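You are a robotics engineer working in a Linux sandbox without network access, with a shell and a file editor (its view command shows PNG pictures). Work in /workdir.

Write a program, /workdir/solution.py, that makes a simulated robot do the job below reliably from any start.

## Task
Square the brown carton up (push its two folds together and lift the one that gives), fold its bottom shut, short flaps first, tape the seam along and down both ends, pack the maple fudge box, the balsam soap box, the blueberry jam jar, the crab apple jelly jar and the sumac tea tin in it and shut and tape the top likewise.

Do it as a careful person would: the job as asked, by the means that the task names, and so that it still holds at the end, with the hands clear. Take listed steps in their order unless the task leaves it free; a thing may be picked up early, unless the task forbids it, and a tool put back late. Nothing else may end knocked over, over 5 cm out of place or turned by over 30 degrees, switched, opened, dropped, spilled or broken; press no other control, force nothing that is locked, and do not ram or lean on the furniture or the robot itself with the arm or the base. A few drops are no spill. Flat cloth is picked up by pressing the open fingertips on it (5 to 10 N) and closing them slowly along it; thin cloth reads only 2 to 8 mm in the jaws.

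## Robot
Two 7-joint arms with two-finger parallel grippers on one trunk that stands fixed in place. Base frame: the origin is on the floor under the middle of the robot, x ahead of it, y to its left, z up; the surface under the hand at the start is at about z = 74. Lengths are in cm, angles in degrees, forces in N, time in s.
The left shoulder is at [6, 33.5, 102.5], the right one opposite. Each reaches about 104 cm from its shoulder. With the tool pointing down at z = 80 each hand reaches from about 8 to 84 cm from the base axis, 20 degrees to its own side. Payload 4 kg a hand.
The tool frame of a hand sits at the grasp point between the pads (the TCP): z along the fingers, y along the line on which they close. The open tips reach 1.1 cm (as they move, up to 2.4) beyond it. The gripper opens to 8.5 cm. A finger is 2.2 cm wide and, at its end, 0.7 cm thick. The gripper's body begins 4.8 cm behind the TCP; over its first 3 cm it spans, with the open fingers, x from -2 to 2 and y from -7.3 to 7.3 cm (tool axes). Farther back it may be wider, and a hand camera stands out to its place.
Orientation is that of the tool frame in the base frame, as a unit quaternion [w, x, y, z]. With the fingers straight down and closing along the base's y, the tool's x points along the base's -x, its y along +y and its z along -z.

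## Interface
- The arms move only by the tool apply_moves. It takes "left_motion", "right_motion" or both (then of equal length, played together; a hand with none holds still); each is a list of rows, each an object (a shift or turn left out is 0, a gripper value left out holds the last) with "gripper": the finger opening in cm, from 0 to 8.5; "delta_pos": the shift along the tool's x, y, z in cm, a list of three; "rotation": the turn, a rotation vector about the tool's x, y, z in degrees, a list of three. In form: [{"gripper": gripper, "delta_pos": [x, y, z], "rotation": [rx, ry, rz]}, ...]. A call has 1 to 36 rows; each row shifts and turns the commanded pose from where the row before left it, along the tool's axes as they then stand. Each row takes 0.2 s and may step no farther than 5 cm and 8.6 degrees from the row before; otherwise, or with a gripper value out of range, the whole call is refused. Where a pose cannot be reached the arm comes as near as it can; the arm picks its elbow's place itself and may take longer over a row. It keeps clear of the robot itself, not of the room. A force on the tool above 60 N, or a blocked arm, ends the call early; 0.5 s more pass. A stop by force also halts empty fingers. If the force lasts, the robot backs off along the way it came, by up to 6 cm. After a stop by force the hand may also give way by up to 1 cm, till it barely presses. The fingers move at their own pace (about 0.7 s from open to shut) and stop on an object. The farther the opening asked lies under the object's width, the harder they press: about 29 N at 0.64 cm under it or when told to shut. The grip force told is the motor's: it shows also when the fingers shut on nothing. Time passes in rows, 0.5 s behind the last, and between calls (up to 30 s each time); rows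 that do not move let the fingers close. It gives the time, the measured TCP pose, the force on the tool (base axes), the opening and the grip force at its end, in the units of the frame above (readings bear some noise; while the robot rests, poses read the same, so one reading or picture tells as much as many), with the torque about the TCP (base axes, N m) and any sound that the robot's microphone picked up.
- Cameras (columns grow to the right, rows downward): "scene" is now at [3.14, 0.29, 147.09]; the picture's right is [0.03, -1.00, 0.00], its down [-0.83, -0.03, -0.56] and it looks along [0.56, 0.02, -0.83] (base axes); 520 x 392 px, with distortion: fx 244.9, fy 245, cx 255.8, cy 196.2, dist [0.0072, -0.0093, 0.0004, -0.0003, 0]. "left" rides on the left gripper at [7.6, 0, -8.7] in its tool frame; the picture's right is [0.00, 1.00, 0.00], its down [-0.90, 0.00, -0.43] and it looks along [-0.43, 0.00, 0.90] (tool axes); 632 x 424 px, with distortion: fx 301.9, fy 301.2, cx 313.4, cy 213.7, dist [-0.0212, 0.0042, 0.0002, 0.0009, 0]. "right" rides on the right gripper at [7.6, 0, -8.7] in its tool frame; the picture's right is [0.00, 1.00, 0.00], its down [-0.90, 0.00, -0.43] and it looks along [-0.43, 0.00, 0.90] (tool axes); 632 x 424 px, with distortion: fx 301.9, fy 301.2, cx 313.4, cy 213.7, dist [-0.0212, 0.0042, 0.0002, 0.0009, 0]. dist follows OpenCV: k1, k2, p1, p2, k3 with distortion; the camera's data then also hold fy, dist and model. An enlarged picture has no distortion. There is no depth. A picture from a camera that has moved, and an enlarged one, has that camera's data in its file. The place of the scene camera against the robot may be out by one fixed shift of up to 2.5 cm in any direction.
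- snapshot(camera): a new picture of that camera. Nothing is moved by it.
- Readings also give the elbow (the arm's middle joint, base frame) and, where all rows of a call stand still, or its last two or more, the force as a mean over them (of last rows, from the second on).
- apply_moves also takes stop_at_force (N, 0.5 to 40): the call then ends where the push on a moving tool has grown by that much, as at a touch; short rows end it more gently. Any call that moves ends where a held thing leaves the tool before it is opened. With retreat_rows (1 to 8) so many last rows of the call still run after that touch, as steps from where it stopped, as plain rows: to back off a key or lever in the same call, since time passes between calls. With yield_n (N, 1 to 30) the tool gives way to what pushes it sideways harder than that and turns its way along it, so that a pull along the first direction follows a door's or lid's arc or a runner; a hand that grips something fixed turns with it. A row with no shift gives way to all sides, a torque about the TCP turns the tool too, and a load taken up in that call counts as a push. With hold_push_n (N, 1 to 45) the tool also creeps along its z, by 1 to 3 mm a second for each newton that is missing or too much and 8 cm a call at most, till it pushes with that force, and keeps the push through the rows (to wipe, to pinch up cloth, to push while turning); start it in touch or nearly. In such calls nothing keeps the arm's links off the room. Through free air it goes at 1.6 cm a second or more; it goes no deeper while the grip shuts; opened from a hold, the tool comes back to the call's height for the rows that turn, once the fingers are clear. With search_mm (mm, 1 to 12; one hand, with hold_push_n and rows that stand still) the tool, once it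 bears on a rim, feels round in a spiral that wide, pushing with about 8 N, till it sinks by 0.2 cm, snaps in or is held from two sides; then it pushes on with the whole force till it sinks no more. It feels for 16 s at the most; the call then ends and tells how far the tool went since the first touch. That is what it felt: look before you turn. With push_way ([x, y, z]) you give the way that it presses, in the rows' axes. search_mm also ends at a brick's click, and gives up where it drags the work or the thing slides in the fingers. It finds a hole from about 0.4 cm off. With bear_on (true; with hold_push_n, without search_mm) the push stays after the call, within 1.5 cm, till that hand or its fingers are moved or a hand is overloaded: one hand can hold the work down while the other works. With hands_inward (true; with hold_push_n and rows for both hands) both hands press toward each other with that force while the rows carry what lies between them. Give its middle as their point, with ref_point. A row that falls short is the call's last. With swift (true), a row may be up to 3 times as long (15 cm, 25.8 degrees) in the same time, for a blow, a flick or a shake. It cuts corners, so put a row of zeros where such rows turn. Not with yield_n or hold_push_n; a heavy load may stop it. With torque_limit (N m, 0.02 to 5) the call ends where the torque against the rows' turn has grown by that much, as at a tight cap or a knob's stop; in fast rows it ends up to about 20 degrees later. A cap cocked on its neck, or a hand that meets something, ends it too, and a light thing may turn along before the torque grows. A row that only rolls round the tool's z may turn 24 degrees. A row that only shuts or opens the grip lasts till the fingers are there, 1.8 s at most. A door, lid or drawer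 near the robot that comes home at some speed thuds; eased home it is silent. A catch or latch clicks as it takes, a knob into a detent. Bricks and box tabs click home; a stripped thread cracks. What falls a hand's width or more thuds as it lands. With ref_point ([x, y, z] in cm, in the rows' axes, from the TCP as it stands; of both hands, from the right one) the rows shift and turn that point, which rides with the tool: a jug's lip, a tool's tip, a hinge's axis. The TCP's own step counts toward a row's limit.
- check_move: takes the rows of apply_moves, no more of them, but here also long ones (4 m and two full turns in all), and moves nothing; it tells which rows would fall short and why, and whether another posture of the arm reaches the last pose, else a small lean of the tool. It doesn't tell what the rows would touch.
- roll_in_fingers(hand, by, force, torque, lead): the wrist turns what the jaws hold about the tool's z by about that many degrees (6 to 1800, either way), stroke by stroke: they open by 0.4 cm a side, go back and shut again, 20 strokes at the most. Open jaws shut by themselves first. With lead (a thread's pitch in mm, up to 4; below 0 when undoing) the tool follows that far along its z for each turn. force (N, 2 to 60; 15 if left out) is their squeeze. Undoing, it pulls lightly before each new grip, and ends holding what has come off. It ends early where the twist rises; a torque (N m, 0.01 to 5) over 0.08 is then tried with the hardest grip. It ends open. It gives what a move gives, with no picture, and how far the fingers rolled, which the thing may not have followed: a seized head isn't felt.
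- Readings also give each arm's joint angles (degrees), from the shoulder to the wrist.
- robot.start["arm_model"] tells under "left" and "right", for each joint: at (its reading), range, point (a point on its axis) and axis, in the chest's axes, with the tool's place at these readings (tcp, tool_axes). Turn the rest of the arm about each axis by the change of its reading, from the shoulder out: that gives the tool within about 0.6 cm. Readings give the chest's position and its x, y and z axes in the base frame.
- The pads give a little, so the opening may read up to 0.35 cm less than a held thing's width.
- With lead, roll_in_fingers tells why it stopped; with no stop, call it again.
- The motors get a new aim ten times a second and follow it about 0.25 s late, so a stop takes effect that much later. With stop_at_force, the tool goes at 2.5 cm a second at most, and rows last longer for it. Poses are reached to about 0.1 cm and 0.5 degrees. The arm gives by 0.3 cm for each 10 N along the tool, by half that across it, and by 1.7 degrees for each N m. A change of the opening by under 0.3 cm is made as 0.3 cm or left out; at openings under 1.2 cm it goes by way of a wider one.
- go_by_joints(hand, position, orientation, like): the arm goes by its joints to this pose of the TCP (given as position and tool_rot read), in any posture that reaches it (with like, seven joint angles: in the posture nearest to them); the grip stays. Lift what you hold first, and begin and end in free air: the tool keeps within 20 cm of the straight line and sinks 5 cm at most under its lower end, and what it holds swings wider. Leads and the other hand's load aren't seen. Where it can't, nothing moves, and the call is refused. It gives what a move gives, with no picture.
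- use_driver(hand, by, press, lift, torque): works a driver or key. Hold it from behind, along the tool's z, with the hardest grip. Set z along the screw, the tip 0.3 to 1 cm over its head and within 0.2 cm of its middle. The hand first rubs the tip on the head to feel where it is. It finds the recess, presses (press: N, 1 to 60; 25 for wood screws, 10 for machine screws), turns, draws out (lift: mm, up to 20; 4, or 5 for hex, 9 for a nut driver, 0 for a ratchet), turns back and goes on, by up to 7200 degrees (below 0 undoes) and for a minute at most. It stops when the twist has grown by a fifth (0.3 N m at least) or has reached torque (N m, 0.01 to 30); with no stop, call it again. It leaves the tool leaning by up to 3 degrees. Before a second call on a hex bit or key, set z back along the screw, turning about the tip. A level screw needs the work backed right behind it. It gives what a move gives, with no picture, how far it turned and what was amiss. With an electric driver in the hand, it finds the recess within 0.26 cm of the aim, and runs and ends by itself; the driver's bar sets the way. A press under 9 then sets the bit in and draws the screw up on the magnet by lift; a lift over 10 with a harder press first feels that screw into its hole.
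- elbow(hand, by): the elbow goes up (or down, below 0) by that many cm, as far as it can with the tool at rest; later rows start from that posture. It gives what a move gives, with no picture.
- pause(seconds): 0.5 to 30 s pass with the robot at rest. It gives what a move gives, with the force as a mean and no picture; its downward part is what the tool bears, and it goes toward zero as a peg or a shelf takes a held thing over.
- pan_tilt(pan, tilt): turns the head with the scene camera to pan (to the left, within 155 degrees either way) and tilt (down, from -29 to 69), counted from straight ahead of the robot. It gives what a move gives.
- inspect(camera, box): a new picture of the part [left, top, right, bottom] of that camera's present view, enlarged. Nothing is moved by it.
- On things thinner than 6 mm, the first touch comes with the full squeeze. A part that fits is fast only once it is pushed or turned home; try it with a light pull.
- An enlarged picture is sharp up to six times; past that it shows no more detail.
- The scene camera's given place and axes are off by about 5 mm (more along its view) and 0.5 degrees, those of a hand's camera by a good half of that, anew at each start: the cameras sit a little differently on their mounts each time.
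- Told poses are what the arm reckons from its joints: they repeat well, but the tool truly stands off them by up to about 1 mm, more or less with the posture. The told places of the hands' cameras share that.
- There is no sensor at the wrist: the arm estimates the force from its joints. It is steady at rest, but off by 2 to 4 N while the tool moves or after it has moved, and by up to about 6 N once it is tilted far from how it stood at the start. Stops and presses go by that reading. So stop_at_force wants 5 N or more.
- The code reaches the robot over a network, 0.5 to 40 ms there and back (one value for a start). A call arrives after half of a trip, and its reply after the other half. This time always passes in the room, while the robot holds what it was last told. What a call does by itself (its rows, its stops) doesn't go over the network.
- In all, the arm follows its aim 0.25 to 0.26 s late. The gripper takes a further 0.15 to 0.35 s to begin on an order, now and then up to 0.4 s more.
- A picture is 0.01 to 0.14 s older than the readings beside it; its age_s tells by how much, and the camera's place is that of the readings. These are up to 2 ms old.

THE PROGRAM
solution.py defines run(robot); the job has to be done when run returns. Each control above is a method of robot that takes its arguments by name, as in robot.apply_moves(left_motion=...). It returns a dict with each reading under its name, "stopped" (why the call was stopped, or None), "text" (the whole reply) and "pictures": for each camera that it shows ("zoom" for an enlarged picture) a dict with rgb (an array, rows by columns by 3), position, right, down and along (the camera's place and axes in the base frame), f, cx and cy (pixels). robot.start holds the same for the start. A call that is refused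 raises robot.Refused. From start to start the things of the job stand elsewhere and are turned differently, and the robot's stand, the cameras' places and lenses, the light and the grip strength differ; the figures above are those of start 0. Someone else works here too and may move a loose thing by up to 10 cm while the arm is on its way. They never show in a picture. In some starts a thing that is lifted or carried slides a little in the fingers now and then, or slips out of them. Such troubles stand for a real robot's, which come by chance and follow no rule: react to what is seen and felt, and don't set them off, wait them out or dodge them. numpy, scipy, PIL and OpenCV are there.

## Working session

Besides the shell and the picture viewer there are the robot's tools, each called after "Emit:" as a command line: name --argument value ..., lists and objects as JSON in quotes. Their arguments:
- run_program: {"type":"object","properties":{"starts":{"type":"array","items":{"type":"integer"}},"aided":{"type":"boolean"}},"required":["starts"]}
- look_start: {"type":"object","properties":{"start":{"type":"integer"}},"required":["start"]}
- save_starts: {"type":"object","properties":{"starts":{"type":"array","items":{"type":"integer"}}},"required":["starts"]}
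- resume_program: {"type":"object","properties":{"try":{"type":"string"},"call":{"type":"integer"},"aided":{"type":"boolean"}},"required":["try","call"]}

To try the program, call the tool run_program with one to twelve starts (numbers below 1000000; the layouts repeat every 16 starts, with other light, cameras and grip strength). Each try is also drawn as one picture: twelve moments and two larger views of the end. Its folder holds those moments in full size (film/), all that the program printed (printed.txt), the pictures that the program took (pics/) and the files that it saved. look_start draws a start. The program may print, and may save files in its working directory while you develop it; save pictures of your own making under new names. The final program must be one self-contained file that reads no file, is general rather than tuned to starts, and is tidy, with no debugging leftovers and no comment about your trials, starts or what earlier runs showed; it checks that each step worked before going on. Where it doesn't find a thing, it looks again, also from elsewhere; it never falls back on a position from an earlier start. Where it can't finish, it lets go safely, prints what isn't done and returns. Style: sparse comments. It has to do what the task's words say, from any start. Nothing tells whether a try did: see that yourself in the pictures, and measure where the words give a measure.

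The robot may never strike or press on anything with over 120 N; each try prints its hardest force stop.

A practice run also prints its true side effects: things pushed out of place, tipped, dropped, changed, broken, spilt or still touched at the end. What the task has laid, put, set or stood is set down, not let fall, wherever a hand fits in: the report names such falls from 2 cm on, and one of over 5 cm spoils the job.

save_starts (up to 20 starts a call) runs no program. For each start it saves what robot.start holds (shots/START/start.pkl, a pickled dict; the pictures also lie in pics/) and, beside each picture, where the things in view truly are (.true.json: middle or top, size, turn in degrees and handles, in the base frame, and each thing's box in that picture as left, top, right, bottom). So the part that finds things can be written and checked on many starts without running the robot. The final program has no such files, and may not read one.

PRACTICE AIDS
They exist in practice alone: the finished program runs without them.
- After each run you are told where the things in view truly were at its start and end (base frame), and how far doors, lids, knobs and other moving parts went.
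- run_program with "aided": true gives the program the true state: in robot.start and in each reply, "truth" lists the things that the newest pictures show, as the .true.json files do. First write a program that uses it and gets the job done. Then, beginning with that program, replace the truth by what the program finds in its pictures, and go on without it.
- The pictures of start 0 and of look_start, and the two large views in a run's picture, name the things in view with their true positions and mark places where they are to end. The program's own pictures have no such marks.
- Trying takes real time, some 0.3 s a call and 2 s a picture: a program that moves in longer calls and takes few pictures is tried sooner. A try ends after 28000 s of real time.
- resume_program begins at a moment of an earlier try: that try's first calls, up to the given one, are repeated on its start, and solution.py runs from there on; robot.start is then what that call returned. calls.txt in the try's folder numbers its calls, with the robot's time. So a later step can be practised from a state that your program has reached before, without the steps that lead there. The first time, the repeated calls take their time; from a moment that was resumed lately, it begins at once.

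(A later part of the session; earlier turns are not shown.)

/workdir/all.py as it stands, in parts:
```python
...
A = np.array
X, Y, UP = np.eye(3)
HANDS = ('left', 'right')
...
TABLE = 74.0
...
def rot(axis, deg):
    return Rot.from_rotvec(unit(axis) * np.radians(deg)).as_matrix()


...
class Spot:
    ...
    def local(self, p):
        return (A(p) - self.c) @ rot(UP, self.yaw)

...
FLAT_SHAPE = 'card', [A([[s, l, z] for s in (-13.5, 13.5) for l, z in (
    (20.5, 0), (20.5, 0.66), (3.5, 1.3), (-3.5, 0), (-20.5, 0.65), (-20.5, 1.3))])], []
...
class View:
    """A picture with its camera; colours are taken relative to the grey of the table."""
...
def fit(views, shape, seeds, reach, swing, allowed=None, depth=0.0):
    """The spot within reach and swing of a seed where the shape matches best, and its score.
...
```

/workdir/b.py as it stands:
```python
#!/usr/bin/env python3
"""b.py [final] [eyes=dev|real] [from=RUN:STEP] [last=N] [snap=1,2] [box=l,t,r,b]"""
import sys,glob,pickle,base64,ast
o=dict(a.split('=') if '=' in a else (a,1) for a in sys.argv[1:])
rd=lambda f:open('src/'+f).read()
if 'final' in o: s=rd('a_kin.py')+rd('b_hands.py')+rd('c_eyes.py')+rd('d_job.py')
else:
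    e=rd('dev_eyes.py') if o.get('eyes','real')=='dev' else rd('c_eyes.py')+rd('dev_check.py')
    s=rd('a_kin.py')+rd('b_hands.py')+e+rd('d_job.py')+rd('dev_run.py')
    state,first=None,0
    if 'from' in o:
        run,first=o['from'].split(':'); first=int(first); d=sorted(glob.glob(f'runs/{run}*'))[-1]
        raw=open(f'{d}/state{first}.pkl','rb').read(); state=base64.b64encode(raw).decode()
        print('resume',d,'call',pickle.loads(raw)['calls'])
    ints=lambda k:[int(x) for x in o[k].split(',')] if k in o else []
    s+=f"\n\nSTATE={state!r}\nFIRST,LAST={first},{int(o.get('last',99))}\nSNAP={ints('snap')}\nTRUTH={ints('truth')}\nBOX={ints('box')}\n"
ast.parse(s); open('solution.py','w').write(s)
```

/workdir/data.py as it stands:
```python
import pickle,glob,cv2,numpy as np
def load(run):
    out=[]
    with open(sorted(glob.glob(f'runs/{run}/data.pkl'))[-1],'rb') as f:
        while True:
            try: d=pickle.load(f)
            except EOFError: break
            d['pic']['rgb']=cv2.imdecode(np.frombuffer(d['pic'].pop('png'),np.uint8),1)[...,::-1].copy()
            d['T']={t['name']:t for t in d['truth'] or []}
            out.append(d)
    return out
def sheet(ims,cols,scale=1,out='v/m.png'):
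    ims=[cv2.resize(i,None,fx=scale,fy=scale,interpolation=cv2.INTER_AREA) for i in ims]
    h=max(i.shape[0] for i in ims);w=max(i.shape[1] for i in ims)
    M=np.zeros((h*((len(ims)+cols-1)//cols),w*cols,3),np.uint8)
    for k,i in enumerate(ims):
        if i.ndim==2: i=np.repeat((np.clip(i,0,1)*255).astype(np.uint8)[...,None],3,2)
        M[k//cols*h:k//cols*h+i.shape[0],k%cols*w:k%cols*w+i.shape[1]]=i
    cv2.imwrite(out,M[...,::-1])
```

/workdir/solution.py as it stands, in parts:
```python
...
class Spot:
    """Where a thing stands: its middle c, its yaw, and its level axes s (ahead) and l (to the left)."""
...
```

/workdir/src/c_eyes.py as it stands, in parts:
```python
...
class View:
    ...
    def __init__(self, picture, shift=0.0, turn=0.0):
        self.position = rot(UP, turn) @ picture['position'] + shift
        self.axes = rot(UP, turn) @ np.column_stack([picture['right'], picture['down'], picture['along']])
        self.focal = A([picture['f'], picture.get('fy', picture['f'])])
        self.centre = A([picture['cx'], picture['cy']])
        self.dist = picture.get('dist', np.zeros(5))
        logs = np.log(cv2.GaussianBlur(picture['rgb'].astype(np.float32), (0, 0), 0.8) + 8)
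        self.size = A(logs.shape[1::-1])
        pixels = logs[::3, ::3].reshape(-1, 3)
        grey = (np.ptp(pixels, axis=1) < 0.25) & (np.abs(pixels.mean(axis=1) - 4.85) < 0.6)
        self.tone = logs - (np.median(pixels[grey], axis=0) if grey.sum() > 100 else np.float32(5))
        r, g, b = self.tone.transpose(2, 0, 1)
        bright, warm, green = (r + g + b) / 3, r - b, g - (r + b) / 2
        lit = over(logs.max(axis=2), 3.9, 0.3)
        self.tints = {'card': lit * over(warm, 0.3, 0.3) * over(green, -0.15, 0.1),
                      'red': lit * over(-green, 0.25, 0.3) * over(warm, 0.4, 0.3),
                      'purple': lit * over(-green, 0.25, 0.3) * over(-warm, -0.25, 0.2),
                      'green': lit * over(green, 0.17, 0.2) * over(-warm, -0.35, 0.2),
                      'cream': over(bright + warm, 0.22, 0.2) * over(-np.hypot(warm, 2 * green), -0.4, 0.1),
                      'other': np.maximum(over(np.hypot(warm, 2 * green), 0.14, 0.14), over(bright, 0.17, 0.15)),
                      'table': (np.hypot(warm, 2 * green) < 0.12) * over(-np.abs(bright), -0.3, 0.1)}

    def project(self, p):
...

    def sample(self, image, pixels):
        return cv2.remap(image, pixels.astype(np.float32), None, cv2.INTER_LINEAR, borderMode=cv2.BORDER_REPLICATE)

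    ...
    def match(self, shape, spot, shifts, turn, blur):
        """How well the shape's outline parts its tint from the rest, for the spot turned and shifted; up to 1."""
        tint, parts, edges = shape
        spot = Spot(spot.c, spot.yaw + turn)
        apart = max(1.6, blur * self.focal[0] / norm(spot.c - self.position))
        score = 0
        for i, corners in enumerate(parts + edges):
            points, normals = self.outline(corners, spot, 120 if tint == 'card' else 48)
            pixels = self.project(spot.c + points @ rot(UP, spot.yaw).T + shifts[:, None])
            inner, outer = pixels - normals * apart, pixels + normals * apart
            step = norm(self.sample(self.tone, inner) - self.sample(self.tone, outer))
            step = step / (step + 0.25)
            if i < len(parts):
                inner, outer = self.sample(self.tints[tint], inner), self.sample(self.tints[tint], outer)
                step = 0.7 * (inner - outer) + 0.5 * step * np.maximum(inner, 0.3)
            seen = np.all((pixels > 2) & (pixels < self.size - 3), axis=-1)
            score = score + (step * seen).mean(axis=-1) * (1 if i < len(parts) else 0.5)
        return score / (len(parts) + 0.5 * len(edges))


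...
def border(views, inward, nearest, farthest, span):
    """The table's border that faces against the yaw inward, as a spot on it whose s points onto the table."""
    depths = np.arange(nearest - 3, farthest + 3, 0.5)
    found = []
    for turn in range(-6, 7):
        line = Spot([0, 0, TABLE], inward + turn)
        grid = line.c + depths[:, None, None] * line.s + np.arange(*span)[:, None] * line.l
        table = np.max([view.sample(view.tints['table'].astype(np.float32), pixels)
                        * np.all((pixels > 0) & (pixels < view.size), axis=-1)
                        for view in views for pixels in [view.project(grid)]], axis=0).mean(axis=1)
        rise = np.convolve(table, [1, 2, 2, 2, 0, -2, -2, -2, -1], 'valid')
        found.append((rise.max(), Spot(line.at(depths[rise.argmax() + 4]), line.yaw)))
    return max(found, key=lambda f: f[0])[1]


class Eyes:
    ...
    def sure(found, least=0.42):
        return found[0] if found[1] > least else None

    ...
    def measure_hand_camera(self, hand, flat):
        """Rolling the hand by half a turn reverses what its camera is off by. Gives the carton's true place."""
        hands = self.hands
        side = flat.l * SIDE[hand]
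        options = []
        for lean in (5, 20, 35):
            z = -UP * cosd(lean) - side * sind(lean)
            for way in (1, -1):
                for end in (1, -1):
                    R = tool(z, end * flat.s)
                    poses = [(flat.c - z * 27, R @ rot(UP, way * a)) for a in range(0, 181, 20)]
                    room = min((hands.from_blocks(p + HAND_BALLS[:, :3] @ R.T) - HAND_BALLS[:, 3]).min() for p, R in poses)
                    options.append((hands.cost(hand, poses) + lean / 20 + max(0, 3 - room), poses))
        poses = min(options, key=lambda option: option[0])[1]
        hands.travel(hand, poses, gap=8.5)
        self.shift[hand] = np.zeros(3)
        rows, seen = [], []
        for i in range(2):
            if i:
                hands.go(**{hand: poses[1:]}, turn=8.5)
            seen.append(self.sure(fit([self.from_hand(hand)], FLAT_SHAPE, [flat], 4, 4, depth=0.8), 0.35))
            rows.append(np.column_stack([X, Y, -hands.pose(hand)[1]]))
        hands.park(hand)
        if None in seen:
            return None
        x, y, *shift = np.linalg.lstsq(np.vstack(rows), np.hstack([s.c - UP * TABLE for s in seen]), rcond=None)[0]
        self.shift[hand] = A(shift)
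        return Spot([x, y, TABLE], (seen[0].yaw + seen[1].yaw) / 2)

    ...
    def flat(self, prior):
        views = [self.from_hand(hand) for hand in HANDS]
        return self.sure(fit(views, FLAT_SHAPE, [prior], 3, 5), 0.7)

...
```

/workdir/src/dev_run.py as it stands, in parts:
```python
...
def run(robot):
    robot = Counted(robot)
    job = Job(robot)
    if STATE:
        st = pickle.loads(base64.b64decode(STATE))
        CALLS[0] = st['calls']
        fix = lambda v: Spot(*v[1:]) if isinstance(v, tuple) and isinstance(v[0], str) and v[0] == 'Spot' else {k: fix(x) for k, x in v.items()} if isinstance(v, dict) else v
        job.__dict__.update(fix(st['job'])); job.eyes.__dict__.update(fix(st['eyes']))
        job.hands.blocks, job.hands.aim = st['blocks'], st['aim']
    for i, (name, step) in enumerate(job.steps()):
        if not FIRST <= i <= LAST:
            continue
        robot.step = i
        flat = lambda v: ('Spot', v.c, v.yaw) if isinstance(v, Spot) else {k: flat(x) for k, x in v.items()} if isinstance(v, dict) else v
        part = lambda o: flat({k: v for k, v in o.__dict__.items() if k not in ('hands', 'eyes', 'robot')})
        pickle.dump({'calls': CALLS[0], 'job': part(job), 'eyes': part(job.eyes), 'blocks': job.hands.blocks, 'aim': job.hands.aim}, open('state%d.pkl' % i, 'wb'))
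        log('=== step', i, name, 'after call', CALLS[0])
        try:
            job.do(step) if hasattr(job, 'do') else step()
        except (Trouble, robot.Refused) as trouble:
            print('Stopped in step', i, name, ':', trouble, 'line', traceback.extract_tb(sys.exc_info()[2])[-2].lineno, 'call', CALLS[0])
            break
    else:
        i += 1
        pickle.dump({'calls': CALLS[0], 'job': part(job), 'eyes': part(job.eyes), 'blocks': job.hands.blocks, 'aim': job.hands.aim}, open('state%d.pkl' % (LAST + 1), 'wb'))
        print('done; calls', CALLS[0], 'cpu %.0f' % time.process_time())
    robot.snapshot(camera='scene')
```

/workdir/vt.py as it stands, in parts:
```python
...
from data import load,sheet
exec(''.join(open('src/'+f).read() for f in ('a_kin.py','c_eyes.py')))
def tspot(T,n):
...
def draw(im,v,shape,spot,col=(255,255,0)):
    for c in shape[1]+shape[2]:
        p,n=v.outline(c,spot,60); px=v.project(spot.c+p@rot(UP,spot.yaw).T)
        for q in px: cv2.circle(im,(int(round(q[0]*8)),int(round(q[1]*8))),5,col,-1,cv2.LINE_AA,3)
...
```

Emit:
run_program --starts '[32,33,37,41]' --aided true

```text
start 32: the program crashed; ended at 44 s after 27 calls; force stops 0; side effects: none; picture: runs/045_start32/film.png
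truly, at the start (base frame, cm): brown carton middle [59.2, -20.5, 74.2], turned -68.0 degrees; maple fudge box middle [45.0, 24.1, 75.7], turned 29.0 degrees; brown carton inside top [55.1, -22.2, 82.8], turned -68.0 degrees; balsam soap box middle [66.3, 4.1, 75.4], turned 119.0 degrees; blueberry jam jar middle [51.6, 7.7, 77.0], turned -66.0 degrees; crab apple jelly jar middle [38.9, 12.8, 77.0], turned 104.0 degrees; sumac tea tin middle [40.7, 0.3, 77.1], turned -105.0 degrees; brown carton left bottom flap middle [49.6, -20.6, 74.9], turned to 0.0 degrees (shut 90.0, open 0.0); brown carton front bottom flap middle [50.5, -24.0, 74.2], turned to 0.0 degrees (shut 90.0, open 0.0); brown carton left wall middle [57.9, -17.2, 74.9], turned to 2.0 degrees (shut 90.0, open 0.0); brown carton back bottom flap middle [56.8, -39.8, 75.2], turned to 0.0 degrees (shut 90.0, open 0.0); brown carton left top flap middle [66.3, -13.9, 74.9], turned to 0.0 degrees (shut 90.0, open 0.0); brown carton front top flap middle [67.9, -17.0, 74.2], turned to 0.0 degrees (shut 90.0, open 0.0)
truly, at the end (base frame, cm): brown carton middle [59.2, -20.5, 74.2], turned -68.0 degrees; maple fudge box middle [45.0, 24.1, 75.7], turned 29.0 degrees; brown carton inside top [55.1, -22.2, 82.8], turned -68.0 degrees; balsam soap box middle [66.3, 4.1, 75.4], turned 119.0 degrees; blueberry jam jar middle [51.6, 7.7, 77.0], turned -66.0 degrees; crab apple jelly jar middle [38.9, 12.8, 77.0], turned 104.0 degrees; sumac tea tin middle [40.7, 0.3, 77.1], turned -105.0 degrees; brown carton back bottom flap middle [56.8, -39.8, 75.2], turned to 0.0 degrees (shut 90.0, open 0.0); brown carton right bottom flap middle [58.5, -42.9, 74.5], turned to -0.0 degrees (shut 90.0, open 0.0);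 brown carton front bottom flap middle [50.5, -24.0, 74.2], turned to 0.0 degrees (shut 90.0, open 0.0); brown carton left bottom flap middle [49.6, -20.6, 74.9], turned to 0.0 degrees (shut 90.0, open 0.0); red tape gun middle [61.5, -58.7, 76.9], turned 22.0 degrees; brown carton back wall middle [65.5, -36.3, 75.2], turned to 178.0 degrees (shut 90.0, open 0.0)
truly, parts that move: brown carton left bottom flap turns from 90 (shut) to 0 (open) degrees: 0 at the start, 0 to 0 on the way, 0 at the end; brown carton front bottom flap turns from 90 (shut) to 0 (open) degrees: 0 at the start, 0 to 0 on the way, 0 at the end; brown carton left wall turns from 90 (shut) to 0 (open) degrees: 2 at the start, 2 to 2 on the way, 2 at the end; brown carton back bottom flap turns from 90 (shut) to 0 (open) degrees: 0 at the start, 0 to 0 on the way, 0 at the end; brown carton left top flap turns from 90 (shut) to 0 (open) degrees: 0 at the start, 0 to 0 on the way, 0 at the end; brown carton front top flap turns from 90 (shut) to 0 (open) degrees: 0 at the start, 0 to 0 on the way, 0 at the end; brown carton back wall turns from 90 (shut) to 0 (open) degrees: 178 at the start, 178 to 178 on the way, 178 at the end; brown carton back top flap turns from 90 (shut) to 0 (open) degrees: 0 at the start, 0 to 0 on the way, 0 at the end
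Traceback (most recent call last):
  File "solution.py", line 1566, in run
    pickle.dump({'calls': CALLS[0], 'job': part(job), 'eyes': part(job.eyes), 'blocks': job.hands.blocks, 'aim': job.hands.aim}, open('state%d.pkl' % i, 'wb'))
    ~~~~~~~~~~~^^^^^^^^^^^^^^^^^^^^^^^^^^^^^^^^^^^^^^^^^^^^^^^^^^^^^^^^^^^^^^^^^^^^^^^^^^^^^^^^^^^^^^^^^^^^^^^^^^^^^^^^^^^^^^^^^^^^^^^^^^^^^^^^^^^^^^^^^^^^^^^^
_pickle.PicklingError: Can't pickle <class '<run_path>.Spot'>: import of module '<run_path>' failed

start 33: the program crashed; ended at 42 s after 27 calls; force stops 0; side effects: none; picture: runs/045_start33/film.png
truly, at the start (base frame, cm): brown carton middle [37.0, -24.5, 74.2], turned -90.0 degrees; maple fudge box middle [46.1, -1.5, 75.7], turned 0.0 degrees; brown carton inside top [32.5, -24.5, 82.8], turned -90.0 degrees; balsam soap box middle [27.5, 14.9, 75.4], turned 148.0 degrees; blueberry jam jar middle [20.6, -5.4, 77.0], turned -84.0 degrees; crab apple jelly jar middle [31.6, -7.5, 77.0], turned 72.0 degrees; sumac tea tin middle [53.8, -10.6, 77.1], turned -91.0 degrees; brown carton back top flap middle [46.4, -41.5, 75.2], turned to 0.0 degrees (shut 90.0, open 0.0); brown carton back wall middle [37.0, -41.5, 75.2], turned to 178.0 degrees (shut 90.0, open 0.0); red tape gun middle [38.9, -67.8, 76.9], turned 5.0 degrees; brown carton back bottom flap middle [27.6, -41.5, 75.2], turned to 0.0 degrees (shut 90.0, open 0.0); brown carton front top flap middle [46.4, -24.5, 74.2], turned to 0.0 degrees (shut 90.0, open 0.0); carton leaflet middle [77.9, -33.0, 87.3], turned -90.0 degrees; brown carton left top flap middle [46.0, -21.0, 74.9], turned to 0.0 degrees (shut 90.0, open 0.0); brown carton left wall middle [37.0, -21.0, 74.9],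 turned to 2.0 degrees (shut 90.0, open 0.0); brown carton front bottom flap middle [27.6, -24.5, 74.2], turned to 0.0 degrees (shut 90.0, open 0.0)
truly, at the end (base frame, cm): brown carton middle [37.0, -24.5, 74.2], turned -90.0 degrees; maple fudge box middle [46.1, -1.5, 75.7], turned 0.0 degrees; brown carton inside top [32.5, -24.5, 82.8], turned -90.0 degrees; balsam soap box middle [27.5, 14.9, 75.4], turned 148.0 degrees; blueberry jam jar middle [20.6, -5.4, 77.0], turned -84.0 degrees; crab apple jelly jar middle [31.6, -7.5, 77.0], turned 72.0 degrees; sumac tea tin middle [53.8, -10.6, 77.1], turned -91.0 degrees; brown carton back wall middle [37.0, -41.5, 75.2], turned to 178.0 degrees (shut 90.0, open 0.0); brown carton back bottom flap middle [27.6, -41.5, 75.2], turned to 0.0 degrees (shut 90.0, open 0.0); brown carton back top flap middle [46.4, -41.5, 75.2], turned to 0.0 degrees (shut 90.0, open 0.0); red tape gun middle [38.9, -67.8, 76.9], turned 5.0 degrees; brown carton front bottom flap middle [27.6, -24.5, 74.2], turned to 0.0 degrees (shut 90.0, open 0.0); brown carton left wall middle [37.0, -21.0, 74.9], turned to 2.0 degrees (shut 90.0, open 0.0); brown carton front top flap middle [46.4, -24.5, 74.2], turned to 0.0 degrees (shut 90.0, open 0.0); brown carton left bottom flap middle [28.0, -21.0, 74.9], turned to 0.0 degrees (shut 90.0, open 0.0); brown carton left top flap middle [46.0, -21.0, 74.9], turned to 0.0 degrees (shut 90.0, open 0.0)
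truly, parts that move: brown carton back top flap turns from 90 (shut) to 0 (open) degrees: 0 at the start, 0 to 0 on the way, 0 at the end; brown carton back wall turns from 90 (shut) to 0 (open) degrees: 178 at the start, 178 to 178 on the way, 178 at the end; brown carton back bottom flap turns from 90 (shut) to 0 (open) degrees: 0 at the start, 0 to 0 on the way, 0 at the end; brown carton front top flap turns from 90 (shut) to 0 (open) degrees: 0 at the start, 0 to 0 on the way, 0 at the end; brown carton left top flap turns from 90 (shut) to 0 (open) degrees: 0 at the start, 0 to 0 on the way, 0 at the end; brown carton left wall turns from 90 (shut) to 0 (open) degrees: 2 at the start, 2 to 2 on the way, 2 at the end; brown carton front bottom flap turns from 90 (shut) to 0 (open) degrees: 0 at the start, 0 to 0 on the way, 0 at the end; brown carton left bottom flap turns from 90 (shut) to 0 (open) degrees: 0 at the start, 0 to 0 on the way, 0 at the end
Traceback (most recent call last):
  File "solution.py", line 1566, in run
    pickle.dump({'calls': CALLS[0], 'job': part(job), 'eyes': part(job.eyes), 'blocks': job.hands.blocks, 'aim': job.hands.aim}, open('state%d.pkl' % i, 'wb'))
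    ~~~~~~~~~~~^^^^^^^^^^^^^^^^^^^^^^^^^^^^^^^^^^^^^^^^^^^^^^^^^^^^^^^^^^^^^^^^^^^^^^^^^^^^^^^^^^^^^^^^^^^^^^^^^^^^^^^^^^^^^^^^^^^^^^^^^^^^^^^^^^^^^^^^^^^^^^^^
_pickle.PicklingError: Can't pickle <class '<run_path>.Spot'>: import of module '<run_path>' failed

start 37: the program crashed; ended at 75 s after 45 calls; force stops 0; side effects: none; picture: runs/045_start37/film.png
truly, at the start (base frame, cm): brown carton middle [41.7, -10.0, 74.2], turned -83.0 degrees; maple fudge box middle [57.3, 29.1, 75.7], turned 145.0 degrees; brown carton inside top [37.3, -10.5, 82.8], turned -83.0 degrees; balsam soap box middle [64.9, -1.4, 75.4], turned -159.0 degrees; blueberry jam jar middle [41.0, 12.5, 77.0], turned 54.0 degrees; crab apple jelly jar middle [36.1, 25.8, 77.0], turned -113.0 degrees; sumac tea tin middle [57.5, 17.0, 77.1], turned -21.0 degrees; brown carton back top flap middle [53.0, -25.8, 75.2], turned to 0.0 degrees (shut 90.0, open 0.0); brown carton back wall middle [43.7, -26.9, 75.2], turned to 178.0 degrees (shut 90.0, open 0.0); brown carton front top flap middle [51.1, -8.9, 74.2], turned to 0.0 degrees (shut 90.0, open 0.0); brown carton left top flap middle [50.3, -5.5, 74.9], turned to 0.0 degrees (shut 90.0, open 0.0); brown carton back bottom flap middle [34.4, -27.9, 75.2], turned to 0.0 degrees (shut 90.0, open 0.0); brown carton left wall middle [41.3, -6.5, 74.9], turned to 2.0 degrees (shut 90.0, open 0.0); brown carton front bottom flap middle [32.4, -11.1, 74.2], turned to 0.0 degrees (shut 90.0, open 0.0); brown carton left bottom flap middle [32.4, -7.5, 74.9], turned to 0.0 degrees (shut 90.0, open 0.0); red tape gun middle [57.7, -48.1, 76.9], turned -11.0 degrees
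truly, at the end (base frame, cm): maple fudge box middle [57.3, 29.1, 75.7], turned 145.0 degrees; brown carton inside top [37.3, -10.5, 82.8], turned -83.0 degrees; balsam soap box middle [64.9, -1.4, 75.4], turned -159.0 degrees; blueberry jam jar middle [41.0, 12.5, 77.0], turned 54.0 degrees; crab apple jelly jar middle [36.1, 25.8, 77.0], turned -113.0 degrees; sumac tea tin middle [57.5, 17.0, 77.1], turned -21.0 degrees; brown carton right bottom flap middle [35.2, -31.4, 74.5], turned to -0.0 degrees (shut 90.0, open 0.0); brown carton back bottom flap middle [34.4, -27.9, 75.2], turned to 0.0 degrees (shut 90.0, open 0.0); brown carton right wall middle [44.1, -30.4, 74.5], turned to 2.0 degrees (shut 90.0, open 0.0); brown carton back wall middle [43.7, -26.9, 75.2], turned to 178.0 degrees (shut 90.0, open 0.0); red tape gun middle [57.7, -48.1, 76.9], turned -11.0 degrees; brown carton back top flap middle [53.0, -25.8, 75.2], turned to 0.0 degrees (shut 90.0, open 0.0); brown carton front bottom flap middle [32.4, -11.1, 74.2], turned to 0.0 degrees (shut 90.0, open 0.0)
truly, parts that move: brown carton back top flap turns from 90 (shut) to 0 (open) degrees: 0 at the start, 0 to 0 on the way, 0 at the end; brown carton back wall turns from 90 (shut) to 0 (open) degrees: 178 at the start, 178 to 178 on the way, 178 at the end; brown carton front top flap turns from 90 (shut) to 0 (open) degrees: 0 at the start, 0 to 0 on the way, 0 at the end; brown carton left top flap turns from 90 (shut) to 0 (open) degrees: 0 at the start, 0 to 0 on the way, 0 at the end; brown carton back bottom flap turns from 90 (shut) to 0 (open) degrees: 0 at the start, 0 to 0 on the way, 0 at the end; brown carton left wall turns from 90 (shut) to 0 (open) degrees: 2 at the start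, 2 to 2 on the way, 2 at the end; brown carton front bottom flap turns from 90 (shut) to 0 (open) degrees: 0 at the start, 0 to 0 on the way, 0 at the end; brown carton left bottom flap turns from 90 (shut) to 0 (open) degrees: 0 at the start, 0 to 0 on the way, 0 at the end
Traceback (most recent call last):
  File "solution.py", line 1566, in run
    pickle.dump({'calls': CALLS[0], 'job': part(job), 'eyes': part(job.eyes), 'blocks': job.hands.blocks, 'aim': job.hands.aim}, open('state%d.pkl' % i, 'wb'))
    ~~~~~~~~~~~^^^^^^^^^^^^^^^^^^^^^^^^^^^^^^^^^^^^^^^^^^^^^^^^^^^^^^^^^^^^^^^^^^^^^^^^^^^^^^^^^^^^^^^^^^^^^^^^^^^^^^^^^^^^^^^^^^^^^^^^^^^^^^^^^^^^^^^^^^^^^^^^
_pickle.PicklingError: Can't pickle <class '<run_path>.Spot'>: import of module '<run_path>' failed

start 41: the program crashed; ended at 42 s after 27 calls; force stops 0; side effects: none; picture: runs/045_start41/film.png
truly, at the start (base frame, cm): brown carton middle [45.2, -6.0, 74.2], turned -97.0 degrees; maple fudge box middle [39.0, 21.6, 75.7], turned -175.0 degrees; brown carton inside top [40.7, -5.4, 82.8], turned -97.0 degrees; balsam soap box middle [46.8, 12.6, 75.4], turned -97.0 degrees; blueberry jam jar middle [25.6, 8.4, 77.0], turned 78.0 degrees; crab apple jelly jar middle [28.0, 23.1, 77.0], turned -141.0 degrees; sumac tea tin middle [58.6, 10.9, 77.1], turned -121.0 degrees; carton leaflet middle [71.6, -18.0, 87.3], turned -106.0 degrees; brown carton back top flap middle [52.5, -23.9, 75.2], turned to 0.0 degrees (shut 90.0, open 0.0); brown carton front top flap middle [54.5, -7.1, 74.2], turned to 0.0 degrees (shut 90.0, open 0.0); brown carton left top flap middle [54.5, -3.5, 74.9], turned to 0.0 degrees (shut 90.0, open 0.0); brown carton back wall middle [43.2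, -22.8, 75.2], turned to 178.0 degrees (shut 90.0, open 0.0); brown carton left wall middle [45.6, -2.5, 74.9], turned to 2.0 degrees (shut 90.0, open 0.0); brown carton back bottom flap middle [33.9, -21.7, 75.2], turned to 0.0 degrees (shut 90.0, open 0.0); brown carton front bottom flap middle [35.8, -4.9, 74.2], turned to 0.0 degrees (shut 90.0, open 0.0); brown carton left bottom flap middle [36.6, -1.4, 74.9], turned to 0.0 degrees (shut 90.0, open 0.0)
truly, at the end (base frame, cm): maple fudge box middle [39.0, 21.6, 75.7], turned -175.0 degrees; brown carton inside top [40.7, -5.4, 82.8], turned -97.0 degrees; balsam soap box middle [46.8, 12.6, 75.4], turned -97.0 degrees; blueberry jam jar middle [25.6, 8.4, 77.0], turned 78.0 degrees; crab apple jelly jar middle [28.0, 23.1, 77.0], turned -141.0 degrees; sumac tea tin middle [58.6, 10.9, 77.1], turned -121.0 degrees; red tape gun middle [38.1, -42.1, 76.9], turned 8.0 degrees; brown carton right bottom flap middle [33.8, -25.3, 74.5], turned to -0.0 degrees (shut 90.0, open 0.0); brown carton right wall middle [42.8, -26.3, 74.5], turned to 2.0 degrees (shut 90.0, open 0.0); brown carton back bottom flap middle [33.9, -21.7, 75.2], turned to 0.0 degrees (shut 90.0, open 0.0); brown carton back wall middle [43.2, -22.8, 75.2], turned to 178.0 degrees (shut 90.0, open 0.0); brown carton right top flap middle [51.7, -27.4, 74.5], turned to -0.0 degrees (shut 90.0, open 0.0); brown carton back top flap middle [52.5, -23.9, 75.2], turned to 0.0 degrees (shut 90.0, open 0.0)
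truly, parts that move: brown carton back top flap turns from 90 (shut) to 0 (open) degrees: 0 at the start, 0 to 0 on the way, 0 at the end; brown carton front top flap turns from 90 (shut) to 0 (open) degrees: 0 at the start, 0 to 0 on the way, 0 at the end; brown carton left top flap turns from 90 (shut) to 0 (open) degrees: 0 at the start, 0 to 0 on the way, 0 at the end; brown carton back wall turns from 90 (shut) to 0 (open) degrees: 178 at the start, 178 to 178 on the way, 178 at the end; brown carton left wall turns from 90 (shut) to 0 (open) degrees: 2 at the start, 2 to 2 on the way, 2 at the end; brown carton back bottom flap turns from 90 (shut) to 0 (open) degrees: 0 at the start, 0 to 0 on the way, 0 at the end; brown carton front bottom flap turns from 90 (shut) to 0 (open) degrees: 0 at the start, 0 to 0 on the way, 0 at the end; brown carton left bottom flap turns from 90 (shut) to 0 (open) degrees: 0 at the start, 0 to 0 on the way, 0 at the end
Traceback (most recent call last):
  File "solution.py", line 1566, in run
    pickle.dump({'calls': CALLS[0], 'job': part(job), 'eyes': part(job.eyes), 'blocks': job.hands.blocks, 'aim': job.hands.aim}, open('state%d.pkl' % i, 'wb'))
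    ~~~~~~~~~~~^^^^^^^^^^^^^^^^^^^^^^^^^^^^^^^^^^^^^^^^^^^^^^^^^^^^^^^^^^^^^^^^^^^^^^^^^^^^^^^^^^^^^^^^^^^^^^^^^^^^^^^^^^^^^^^^^^^^^^^^^^^^^^^^^^^^^^^^^^^^^^^^
_pickle.PicklingError: Can't pickle <class '<run_path>.Spot'>: import of module '<run_path>' failed
```

```bash
cd /workdir && for r in runs/045_*; do echo $r; grep EYE $r/log.txt | cut -c5-120 | sed 's/, /,/g'; done | grep -v "good [bcs]" | head -90
```

```text
runs/045_start32
7 leaflet ([85.3,-17.7,74.0],0) score 0.56
9 flat_from_above [61.1,-28.0] 22 err [-1.02,0.82,0.55] 0.4 score 0.72
14 measure_hand_camera [62.4,-28.3] 22 err [0.06,0.04,-0.0] -0.4 score 0.39
19 measure_hand_camera [62.2,-28.4] 22 err [-0.2,0.06,-0.0] -0.3 score 0.58
21 flat_from_above [61.1,-28.0] 22 err [-1.04,0.84,0.58] 0.4 score 0.72
21 measure_cameras [62.3,-28.4] 22 err [-0.07,0.05,-0.0] -0.4 score 0.72
shifts {'left': [-0.25,-0.48,0.04],'right': [0.55,0.2,-0.74],'scene': [1.55,0.43,-0.56]} -0.74
22 leaflet ([85.8,-18.6,74.0],-1) score 0.57
24 gun_from_above [54.2,-63.9] 23 err [0.16,-0.43,-0.0] 1.1 score 1.04
25 good maple [45.7,24.5] 28 err [0.77,0.02,-0.0] -1.4 score 0.86
27 borders [([33.0,-0.6,74.0],-1),([0.8,48.5,74.0],-91)] score 0.84
runs/045_start33
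7 leaflet ([67.9,-31.7,74.0],-1) score 0.58
9 flat_from_above [36.6,-31.7] 1 err [-0.37,1.3,-0.68] 0.8 score 0.66
14 measure_hand_camera [37.0,-33.0] 0 err [0.02,-0.03,-0.0] -0.1 score 0.45
19 measure_hand_camera [36.8,-32.8] 0 err [-0.16,0.2,-0.0] 0.1 score 0.41
21 flat_from_above [36.6,-31.7] 1 err [-0.37,1.3,-0.71] 0.8 score 0.67
21 measure_cameras [36.9,-32.9] 0 err [-0.07,0.08,-0.0] 0.0 score 0.67
shifts {'left': [-0.2,0.18,-0.82],'right': [0.13,0.23,-0.58],'scene': [0.76,-0.7,0.69]} -0.8
22 leaflet ([68.9,-33.5,74.0],-2) score 0.56
24 gun_from_above [30.3,-70.6] 6 err [0.13,-0.33,-0.0] 0.6 score 1.22
25 good maple [46.4,-1.5] -1 err [0.29,0.05,-0.0] -0.7 score 0.88
27 borders [([18.0,0.0,74.0],0),([-0.0,37.0,74.0],-90)] score 0.77
runs/045_start37
7 leaflet ([76.6,-8.7,74.0],-7) score 0.52
9 flat_from_above [41.7,-17.5] 8 err [-0.87,1.06,-0.81] 0.7 score 0.43
14 measure_hand_camera None score 0.33
19 measure_hand_camera [42.6,-18.4] 7 err [-0.15,0.08,-0.0] 0.1 score 0.35
21 flat_from_above [42.6,-17.9] 7 err [-0.04,0.58,-1.95] 0.3 score 0.44
21 measure_cameras None score 0.44
shifts {'left': [0.0,0.0,0.0],'right': [0.24,0.65,-0.33],'scene': [0.0,0.0,0.0]} 0.0
25 flat_from_above [42.8,-17.8] 7 err [0.11,0.6,-1.95] 0.3 score 0.45
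30 measure_hand_camera [42.8,-18.3] 7 err [0.03,0.1,-0.0] 0.4 score 0.44
35 measure_hand_camera [42.8,-18.4] 7 err [0.09,-0.02,-0.0] 0.3 score 0.50
37 flat_from_above [42.7,-17.8] 7 err [0.09,0.62,-1.91] 0.3 score 0.44
37 measure_cameras [42.8,-18.4] 7 err [0.06,0.04,-0.0] 0.3 score 0.44
shifts {'left': [-0.12,0.14,0.55],'right': [0.06,0.68,-0.34],'scene': [0.03,-0.58,1.93]} 0.02
40 leaflet ([78.8,-8.4,74.0],-8) score 0.44
42 gun_from_above [49.4,-48.3] -10 err [0.81,-0.08,-0.0] 0.8 score 1.67
43 good maple [57.1,30.1] -36 err [-0.71,0.72,-0.0] -0.7 score 0.70
45 borders [([32.5,0.0,74.0],0),([1.0,54.5,74.0],-91)] score 0.83
runs/045_start41
7 leaflet ([60.9,-15.1,74.0],-16) score 0.66
9 flat_from_above [43.5,-14.2] -6 err [-0.73,0.11,-2.17] 0.5 score 0.75
14 measure_hand_camera [44.0,-14.3] -7 err [-0.13,0.11,-0.0] -0.2 score 0.45
19 measure_hand_camera [44.0,-14.4] -7 err [-0.21,0.05,-0.0] 0.0 score 0.48
21 flat_from_above [43.5,-14.2] -6 err [-0.72,0.12,-2.12] 0.6 score 0.74
21 measure_cameras [44.0,-14.3] -7 err [-0.17,0.08,-0.0] -0.1 score 0.74
shifts {'left': [-0.4,0.22,-0.05],'right': [-0.14,0.28,-0.4],'scene': [0.71,0.39,2.14]} -0.64
22 leaflet ([63.1,-16.2,74.0],-17) score 0.52
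24 gun_from_above [29.6,-45.0] 8 err [0.05,-0.04,-0.0] -0.0 score 1.57
25 good maple [39.3,21.6] 4 err [0.34,0.01,-0.0] -0.6 score 0.74
27 borders [([18.0,0.0,74.0],0),([-0.0,52.5,74.0],-90)] score 0.79
```

```bash
cd /workdir && export OMP_NUM_THREADS=1 && cat > t.py <<'E'
exec(open('vt.py').read())
ims=[]
for k,idx in ((37,(0,1,3)),(33,(0,))):
    D=load('045_start%d'%k); T={}
    for d in D: T.update(d['T'])
    L=[d for d in D if d['cam'] in HANDS][:2]+[None]+[d for d in D if d['cam']=='zoom'][:1]
    for i in idx:
        d=L[i]; v=View(d['pic']); f,sc=fit([v],FLAT_SHAPE,[tspot(T,'brown carton')],3,3,depth=1.5 if i==3 else .8)
        im=d['pic']['rgb'].copy(); draw(im,v,FLAT_SHAPE,f,(0,0,255)); ims+=[im,v.tints['card']]; print(sc)
sheet([ims[i] for i in (0,2,4,6,1,3,5,7)],4,0.7)
E
rm -f v/m.png; python3 t.py
```

```text
0.5412462
0.33250242
0.4246565
0.5626204
```

View /workdir/v/m.png

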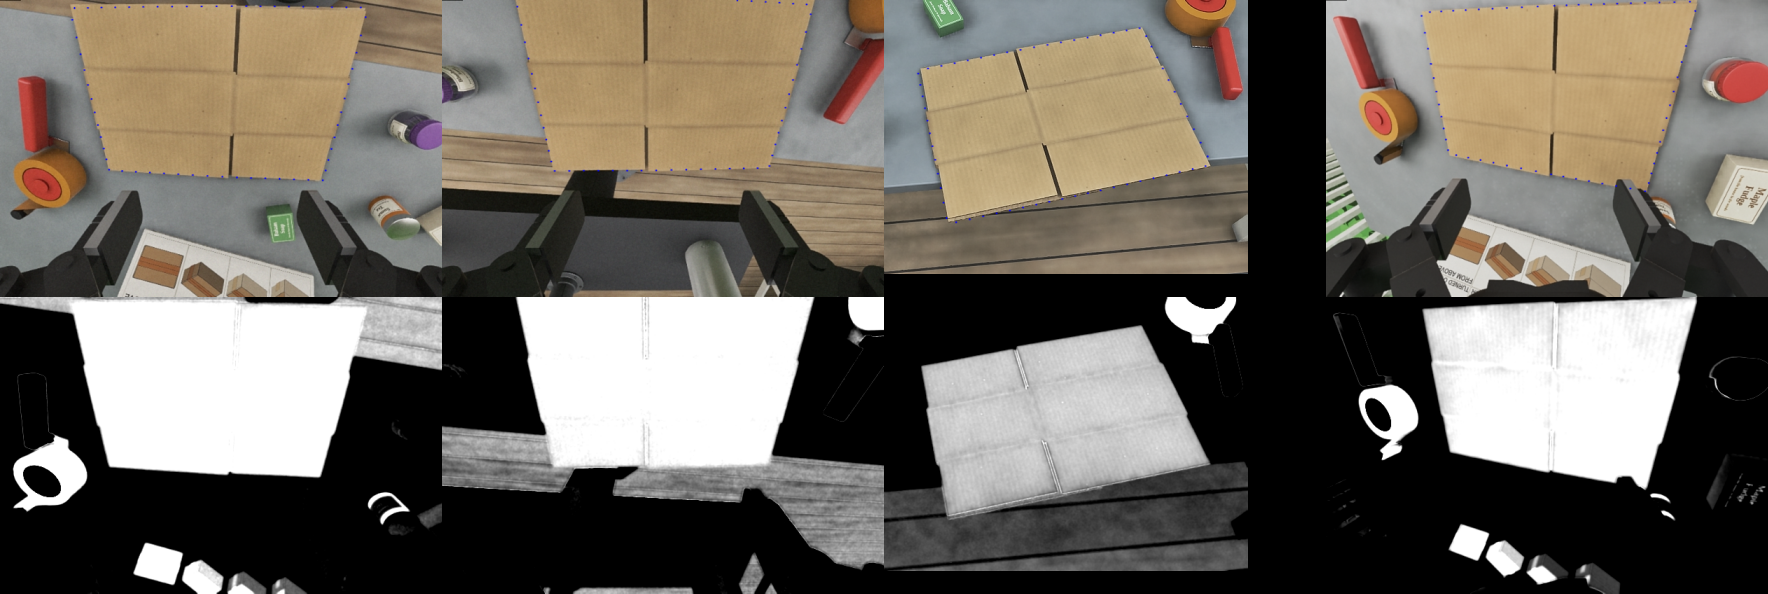

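```bash
cd /workdir && export OMP_NUM_THREADS=1 && cat > ed.py <<'E'
class F:
    def __init__(s,f): s.f='src/'+f if '/' not in f else f; s.s=open(s.f).read()
    def __call__(s,a,b,n=1):
        assert s.s.count(a)==n,(s.s.count(a),a)
        s.s=s.s.replace(a,b); open(s.f,'w').write(s.s)
    def cut(s,a,b,new):
        i=s.s.index(a); j=s.s.index(b,i) if b else len(s.s); s.s=s.s[:i]+new+s.s[j:]; open(s.f,'w').write(s.s)
E
python3 - <<'E'
from ed import F
r=F('c_eyes.py')
r.cut("        pixels = logs[::3, ::3]","        r, g, b =","""        table = self.project(A([[[x, y, TABLE] for x in range(35, 67)] for y in range(-75, 37)]))
        pixels = self.sample(logs, table)[self.shows(table)]
        grey = pixels[(np.ptp(pixels, axis=1) < 0.32) & (np.abs(pixels.mean(axis=1) - 4.85) < 0.7)]
        self.tone = logs - (np.median(grey, axis=0) if len(grey) > 50 else np.float32(5))
""")
r("    def sample(self, image","    def shows(self, pixels):\n        return np.all((pixels > 2) & (pixels < self.size - 3), axis=-1)\n\n    def sample(self, image")
r("            seen = np.all((pixels > 2) & (pixels < self.size - 3), axis=-1)\n","")
r("(step * seen)","(step * self.shows(pixels))")
r("""pixels)
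                        * np.all((pixels > 0) & (pixels < view.size), axis=-1)
""","""pixels) * view.shows(pixels)
""")
r("poses = [(flat.c - z * 27, R @ rot(UP, way * a)) for a in range(0, 181, 20)]","poses = [(flat.c + S @ [3, 0, -29], S) for a in range(0, 181, 20) for S in [R @ rot(UP, way * a)]]")
r=F('dev_run.py')
r("if isinstance(v, dict) else v\n        job.__dict__","if isinstance(v, dict) else tuple(map(fix, v)) if isinstance(v, tuple) else v\n        job.__dict__")
r("if isinstance(v, dict) else v\n        part","if isinstance(v, dict) else tuple(map(flat, v)) if isinstance(v, tuple) else v\n        part")
r("isinstance(v, tuple) and isinstance(v[0], str)","isinstance(v, tuple) and len(v) and isinstance(v[0], str)")
E
cat > t.py <<'E'
exec(open('vt.py').read())
W=[];Z=[]
for k in (32,33,37,41):
    D=load('045_start%d'%k); T={}
    for d in D: T.update(d['T'])
    W+=[(View(d['pic']),tspot(T,'brown carton')) for d in [d for d in D if d['cam'] in HANDS][:4]]
for k in range(16,28):
    D=load('044_start%d'%k); T={}
    for d in D: T.update(d['T'])
    Z.append((View(D[2]['pic']),tspot(T,'brown carton')))
def shp(hs,hl,up=0): return 'card',[A([[s,l,z] for s in (-hs,hs) for l,z in ((hl,0),(hl,.66+up),(3.5,1.3+up),(-3.5,0),(-hl,.65),(-hl,1.3+up))])],[]
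for hs,hl,up in ((13.5,20.5,0),(13.5,20.2,0),(13.5,20.0,0),(13.5,19.8,0),(13.5,20.2,-.3),(13.5,20.0,-.3),(13.5,20.2,.2)):
    o=''
    for S,dp in ((W,.8),(Z,2.2)):
        R=[(fit([v],shp(hs,hl,up),[t],2.5,2,depth=dp),t) for v,t in S]
        o+=' | score %.3f min %.2f err %s'%(np.mean([r[0][1] for r in R]),min(r[0][1] for r in R),np.mean([t.local(f[0].c) for f,t in R],0).round(2))
    print(hs,hl,up,o)
E
python3 t.py
```

```text
13.5 20.5 0  | score 0.509 min 0.35 err [-0.14  0.04 -0.28] | score 0.724 min 0.52 err [ 0.59  0.14 -0.57]
13.5 20.2 0  | score 0.530 min 0.35 err [0.   0.09 0.13] | score 0.742 min 0.52 err [ 0.33  0.25 -0.1 ]
13.5 20.0 0  | score 0.518 min 0.35 err [0.12 0.12 0.41] | score 0.704 min 0.51 err [0.15 0.33 0.21]
13.5 19.8 0  | score 0.474 min 0.27 err [0.1  0.08 0.43] | score 0.637 min 0.47 err [0.27 0.29 0.02]
13.5 20.2 -0.3  | score 0.530 min 0.35 err [0.01 0.09 0.42] | score 0.745 min 0.52 err [0.17 0.32 0.37]
13.5 20.0 -0.3  | score 0.510 min 0.27 err [0.07 0.08 0.63] | score 0.723 min 0.51 err [-0.    0.39  0.69]
13.5 20.2 0.2  | score 0.530 min 0.35 err [ 0.    0.09 -0.08] | score 0.736 min 0.51 err [ 0.44  0.21 -0.42]
```

```bash
cd /workdir && python3 - <<'E'
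from ed import F
r=F('c_eyes.py')
r("(20.5, 0), (20.5, 0.66), (3.5, 1.3), (-3.5, 0), (-20.5, 0.65), (-20.5, 1.3)","(20.2, 0), (20.2, 0.75), (3.5, 1.4), (-3.5, 0), (-20.2, 0.65), (-20.2, 1.4)")
r("depth=0.8), 0.35)","depth=0.8), 0.3)")
r("def sure(found, least=0.42)","def sure(found, least=0.35)")
r("[prior], 3, 5), 0.7)","[prior], 3, 5), 0.6)")
E
./b.py eyes=real truth=2,3,4,5,6,7,8,9,10 && python3 - <<'E'
import os,pickle
s=open('/workdir/solution.py').read(); os.chdir('/tmp')
g={'__name__':'x'}; exec(s,g); Spot=g['Spot']
flat = lambda v: ('Spot', v.c, v.yaw) if isinstance(v, Spot) else {k: flat(x) for k, x in v.items()} if isinstance(v, dict) else tuple(map(flat, v)) if isinstance(v, tuple) else v
print(len(pickle.dumps(flat({'a':(Spot([0,0,0],1),Spot([0,0,0],1))}))))
E
grep -n "flat = lambda\|fix = lambda" solution.py | cut -c1-250
```

```text
266
1559:        fix = lambda v: Spot(*v[1:]) if isinstance(v, tuple) and len(v) and isinstance(v[0], str) and v[0] == 'Spot' else {k: fix(x) for k, x in v.items()} if isinstance(v, dict) else tuple(map(fix, v)) if isinstance(v, tuple) else v
1566:        flat = lambda v: ('Spot', v.c, v.yaw) if isinstance(v, Spot) else {k: flat(x) for k, x in v.items()} if isinstance(v, dict) else tuple(map(flat, v)) if isinstance(v, tuple) else v
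```

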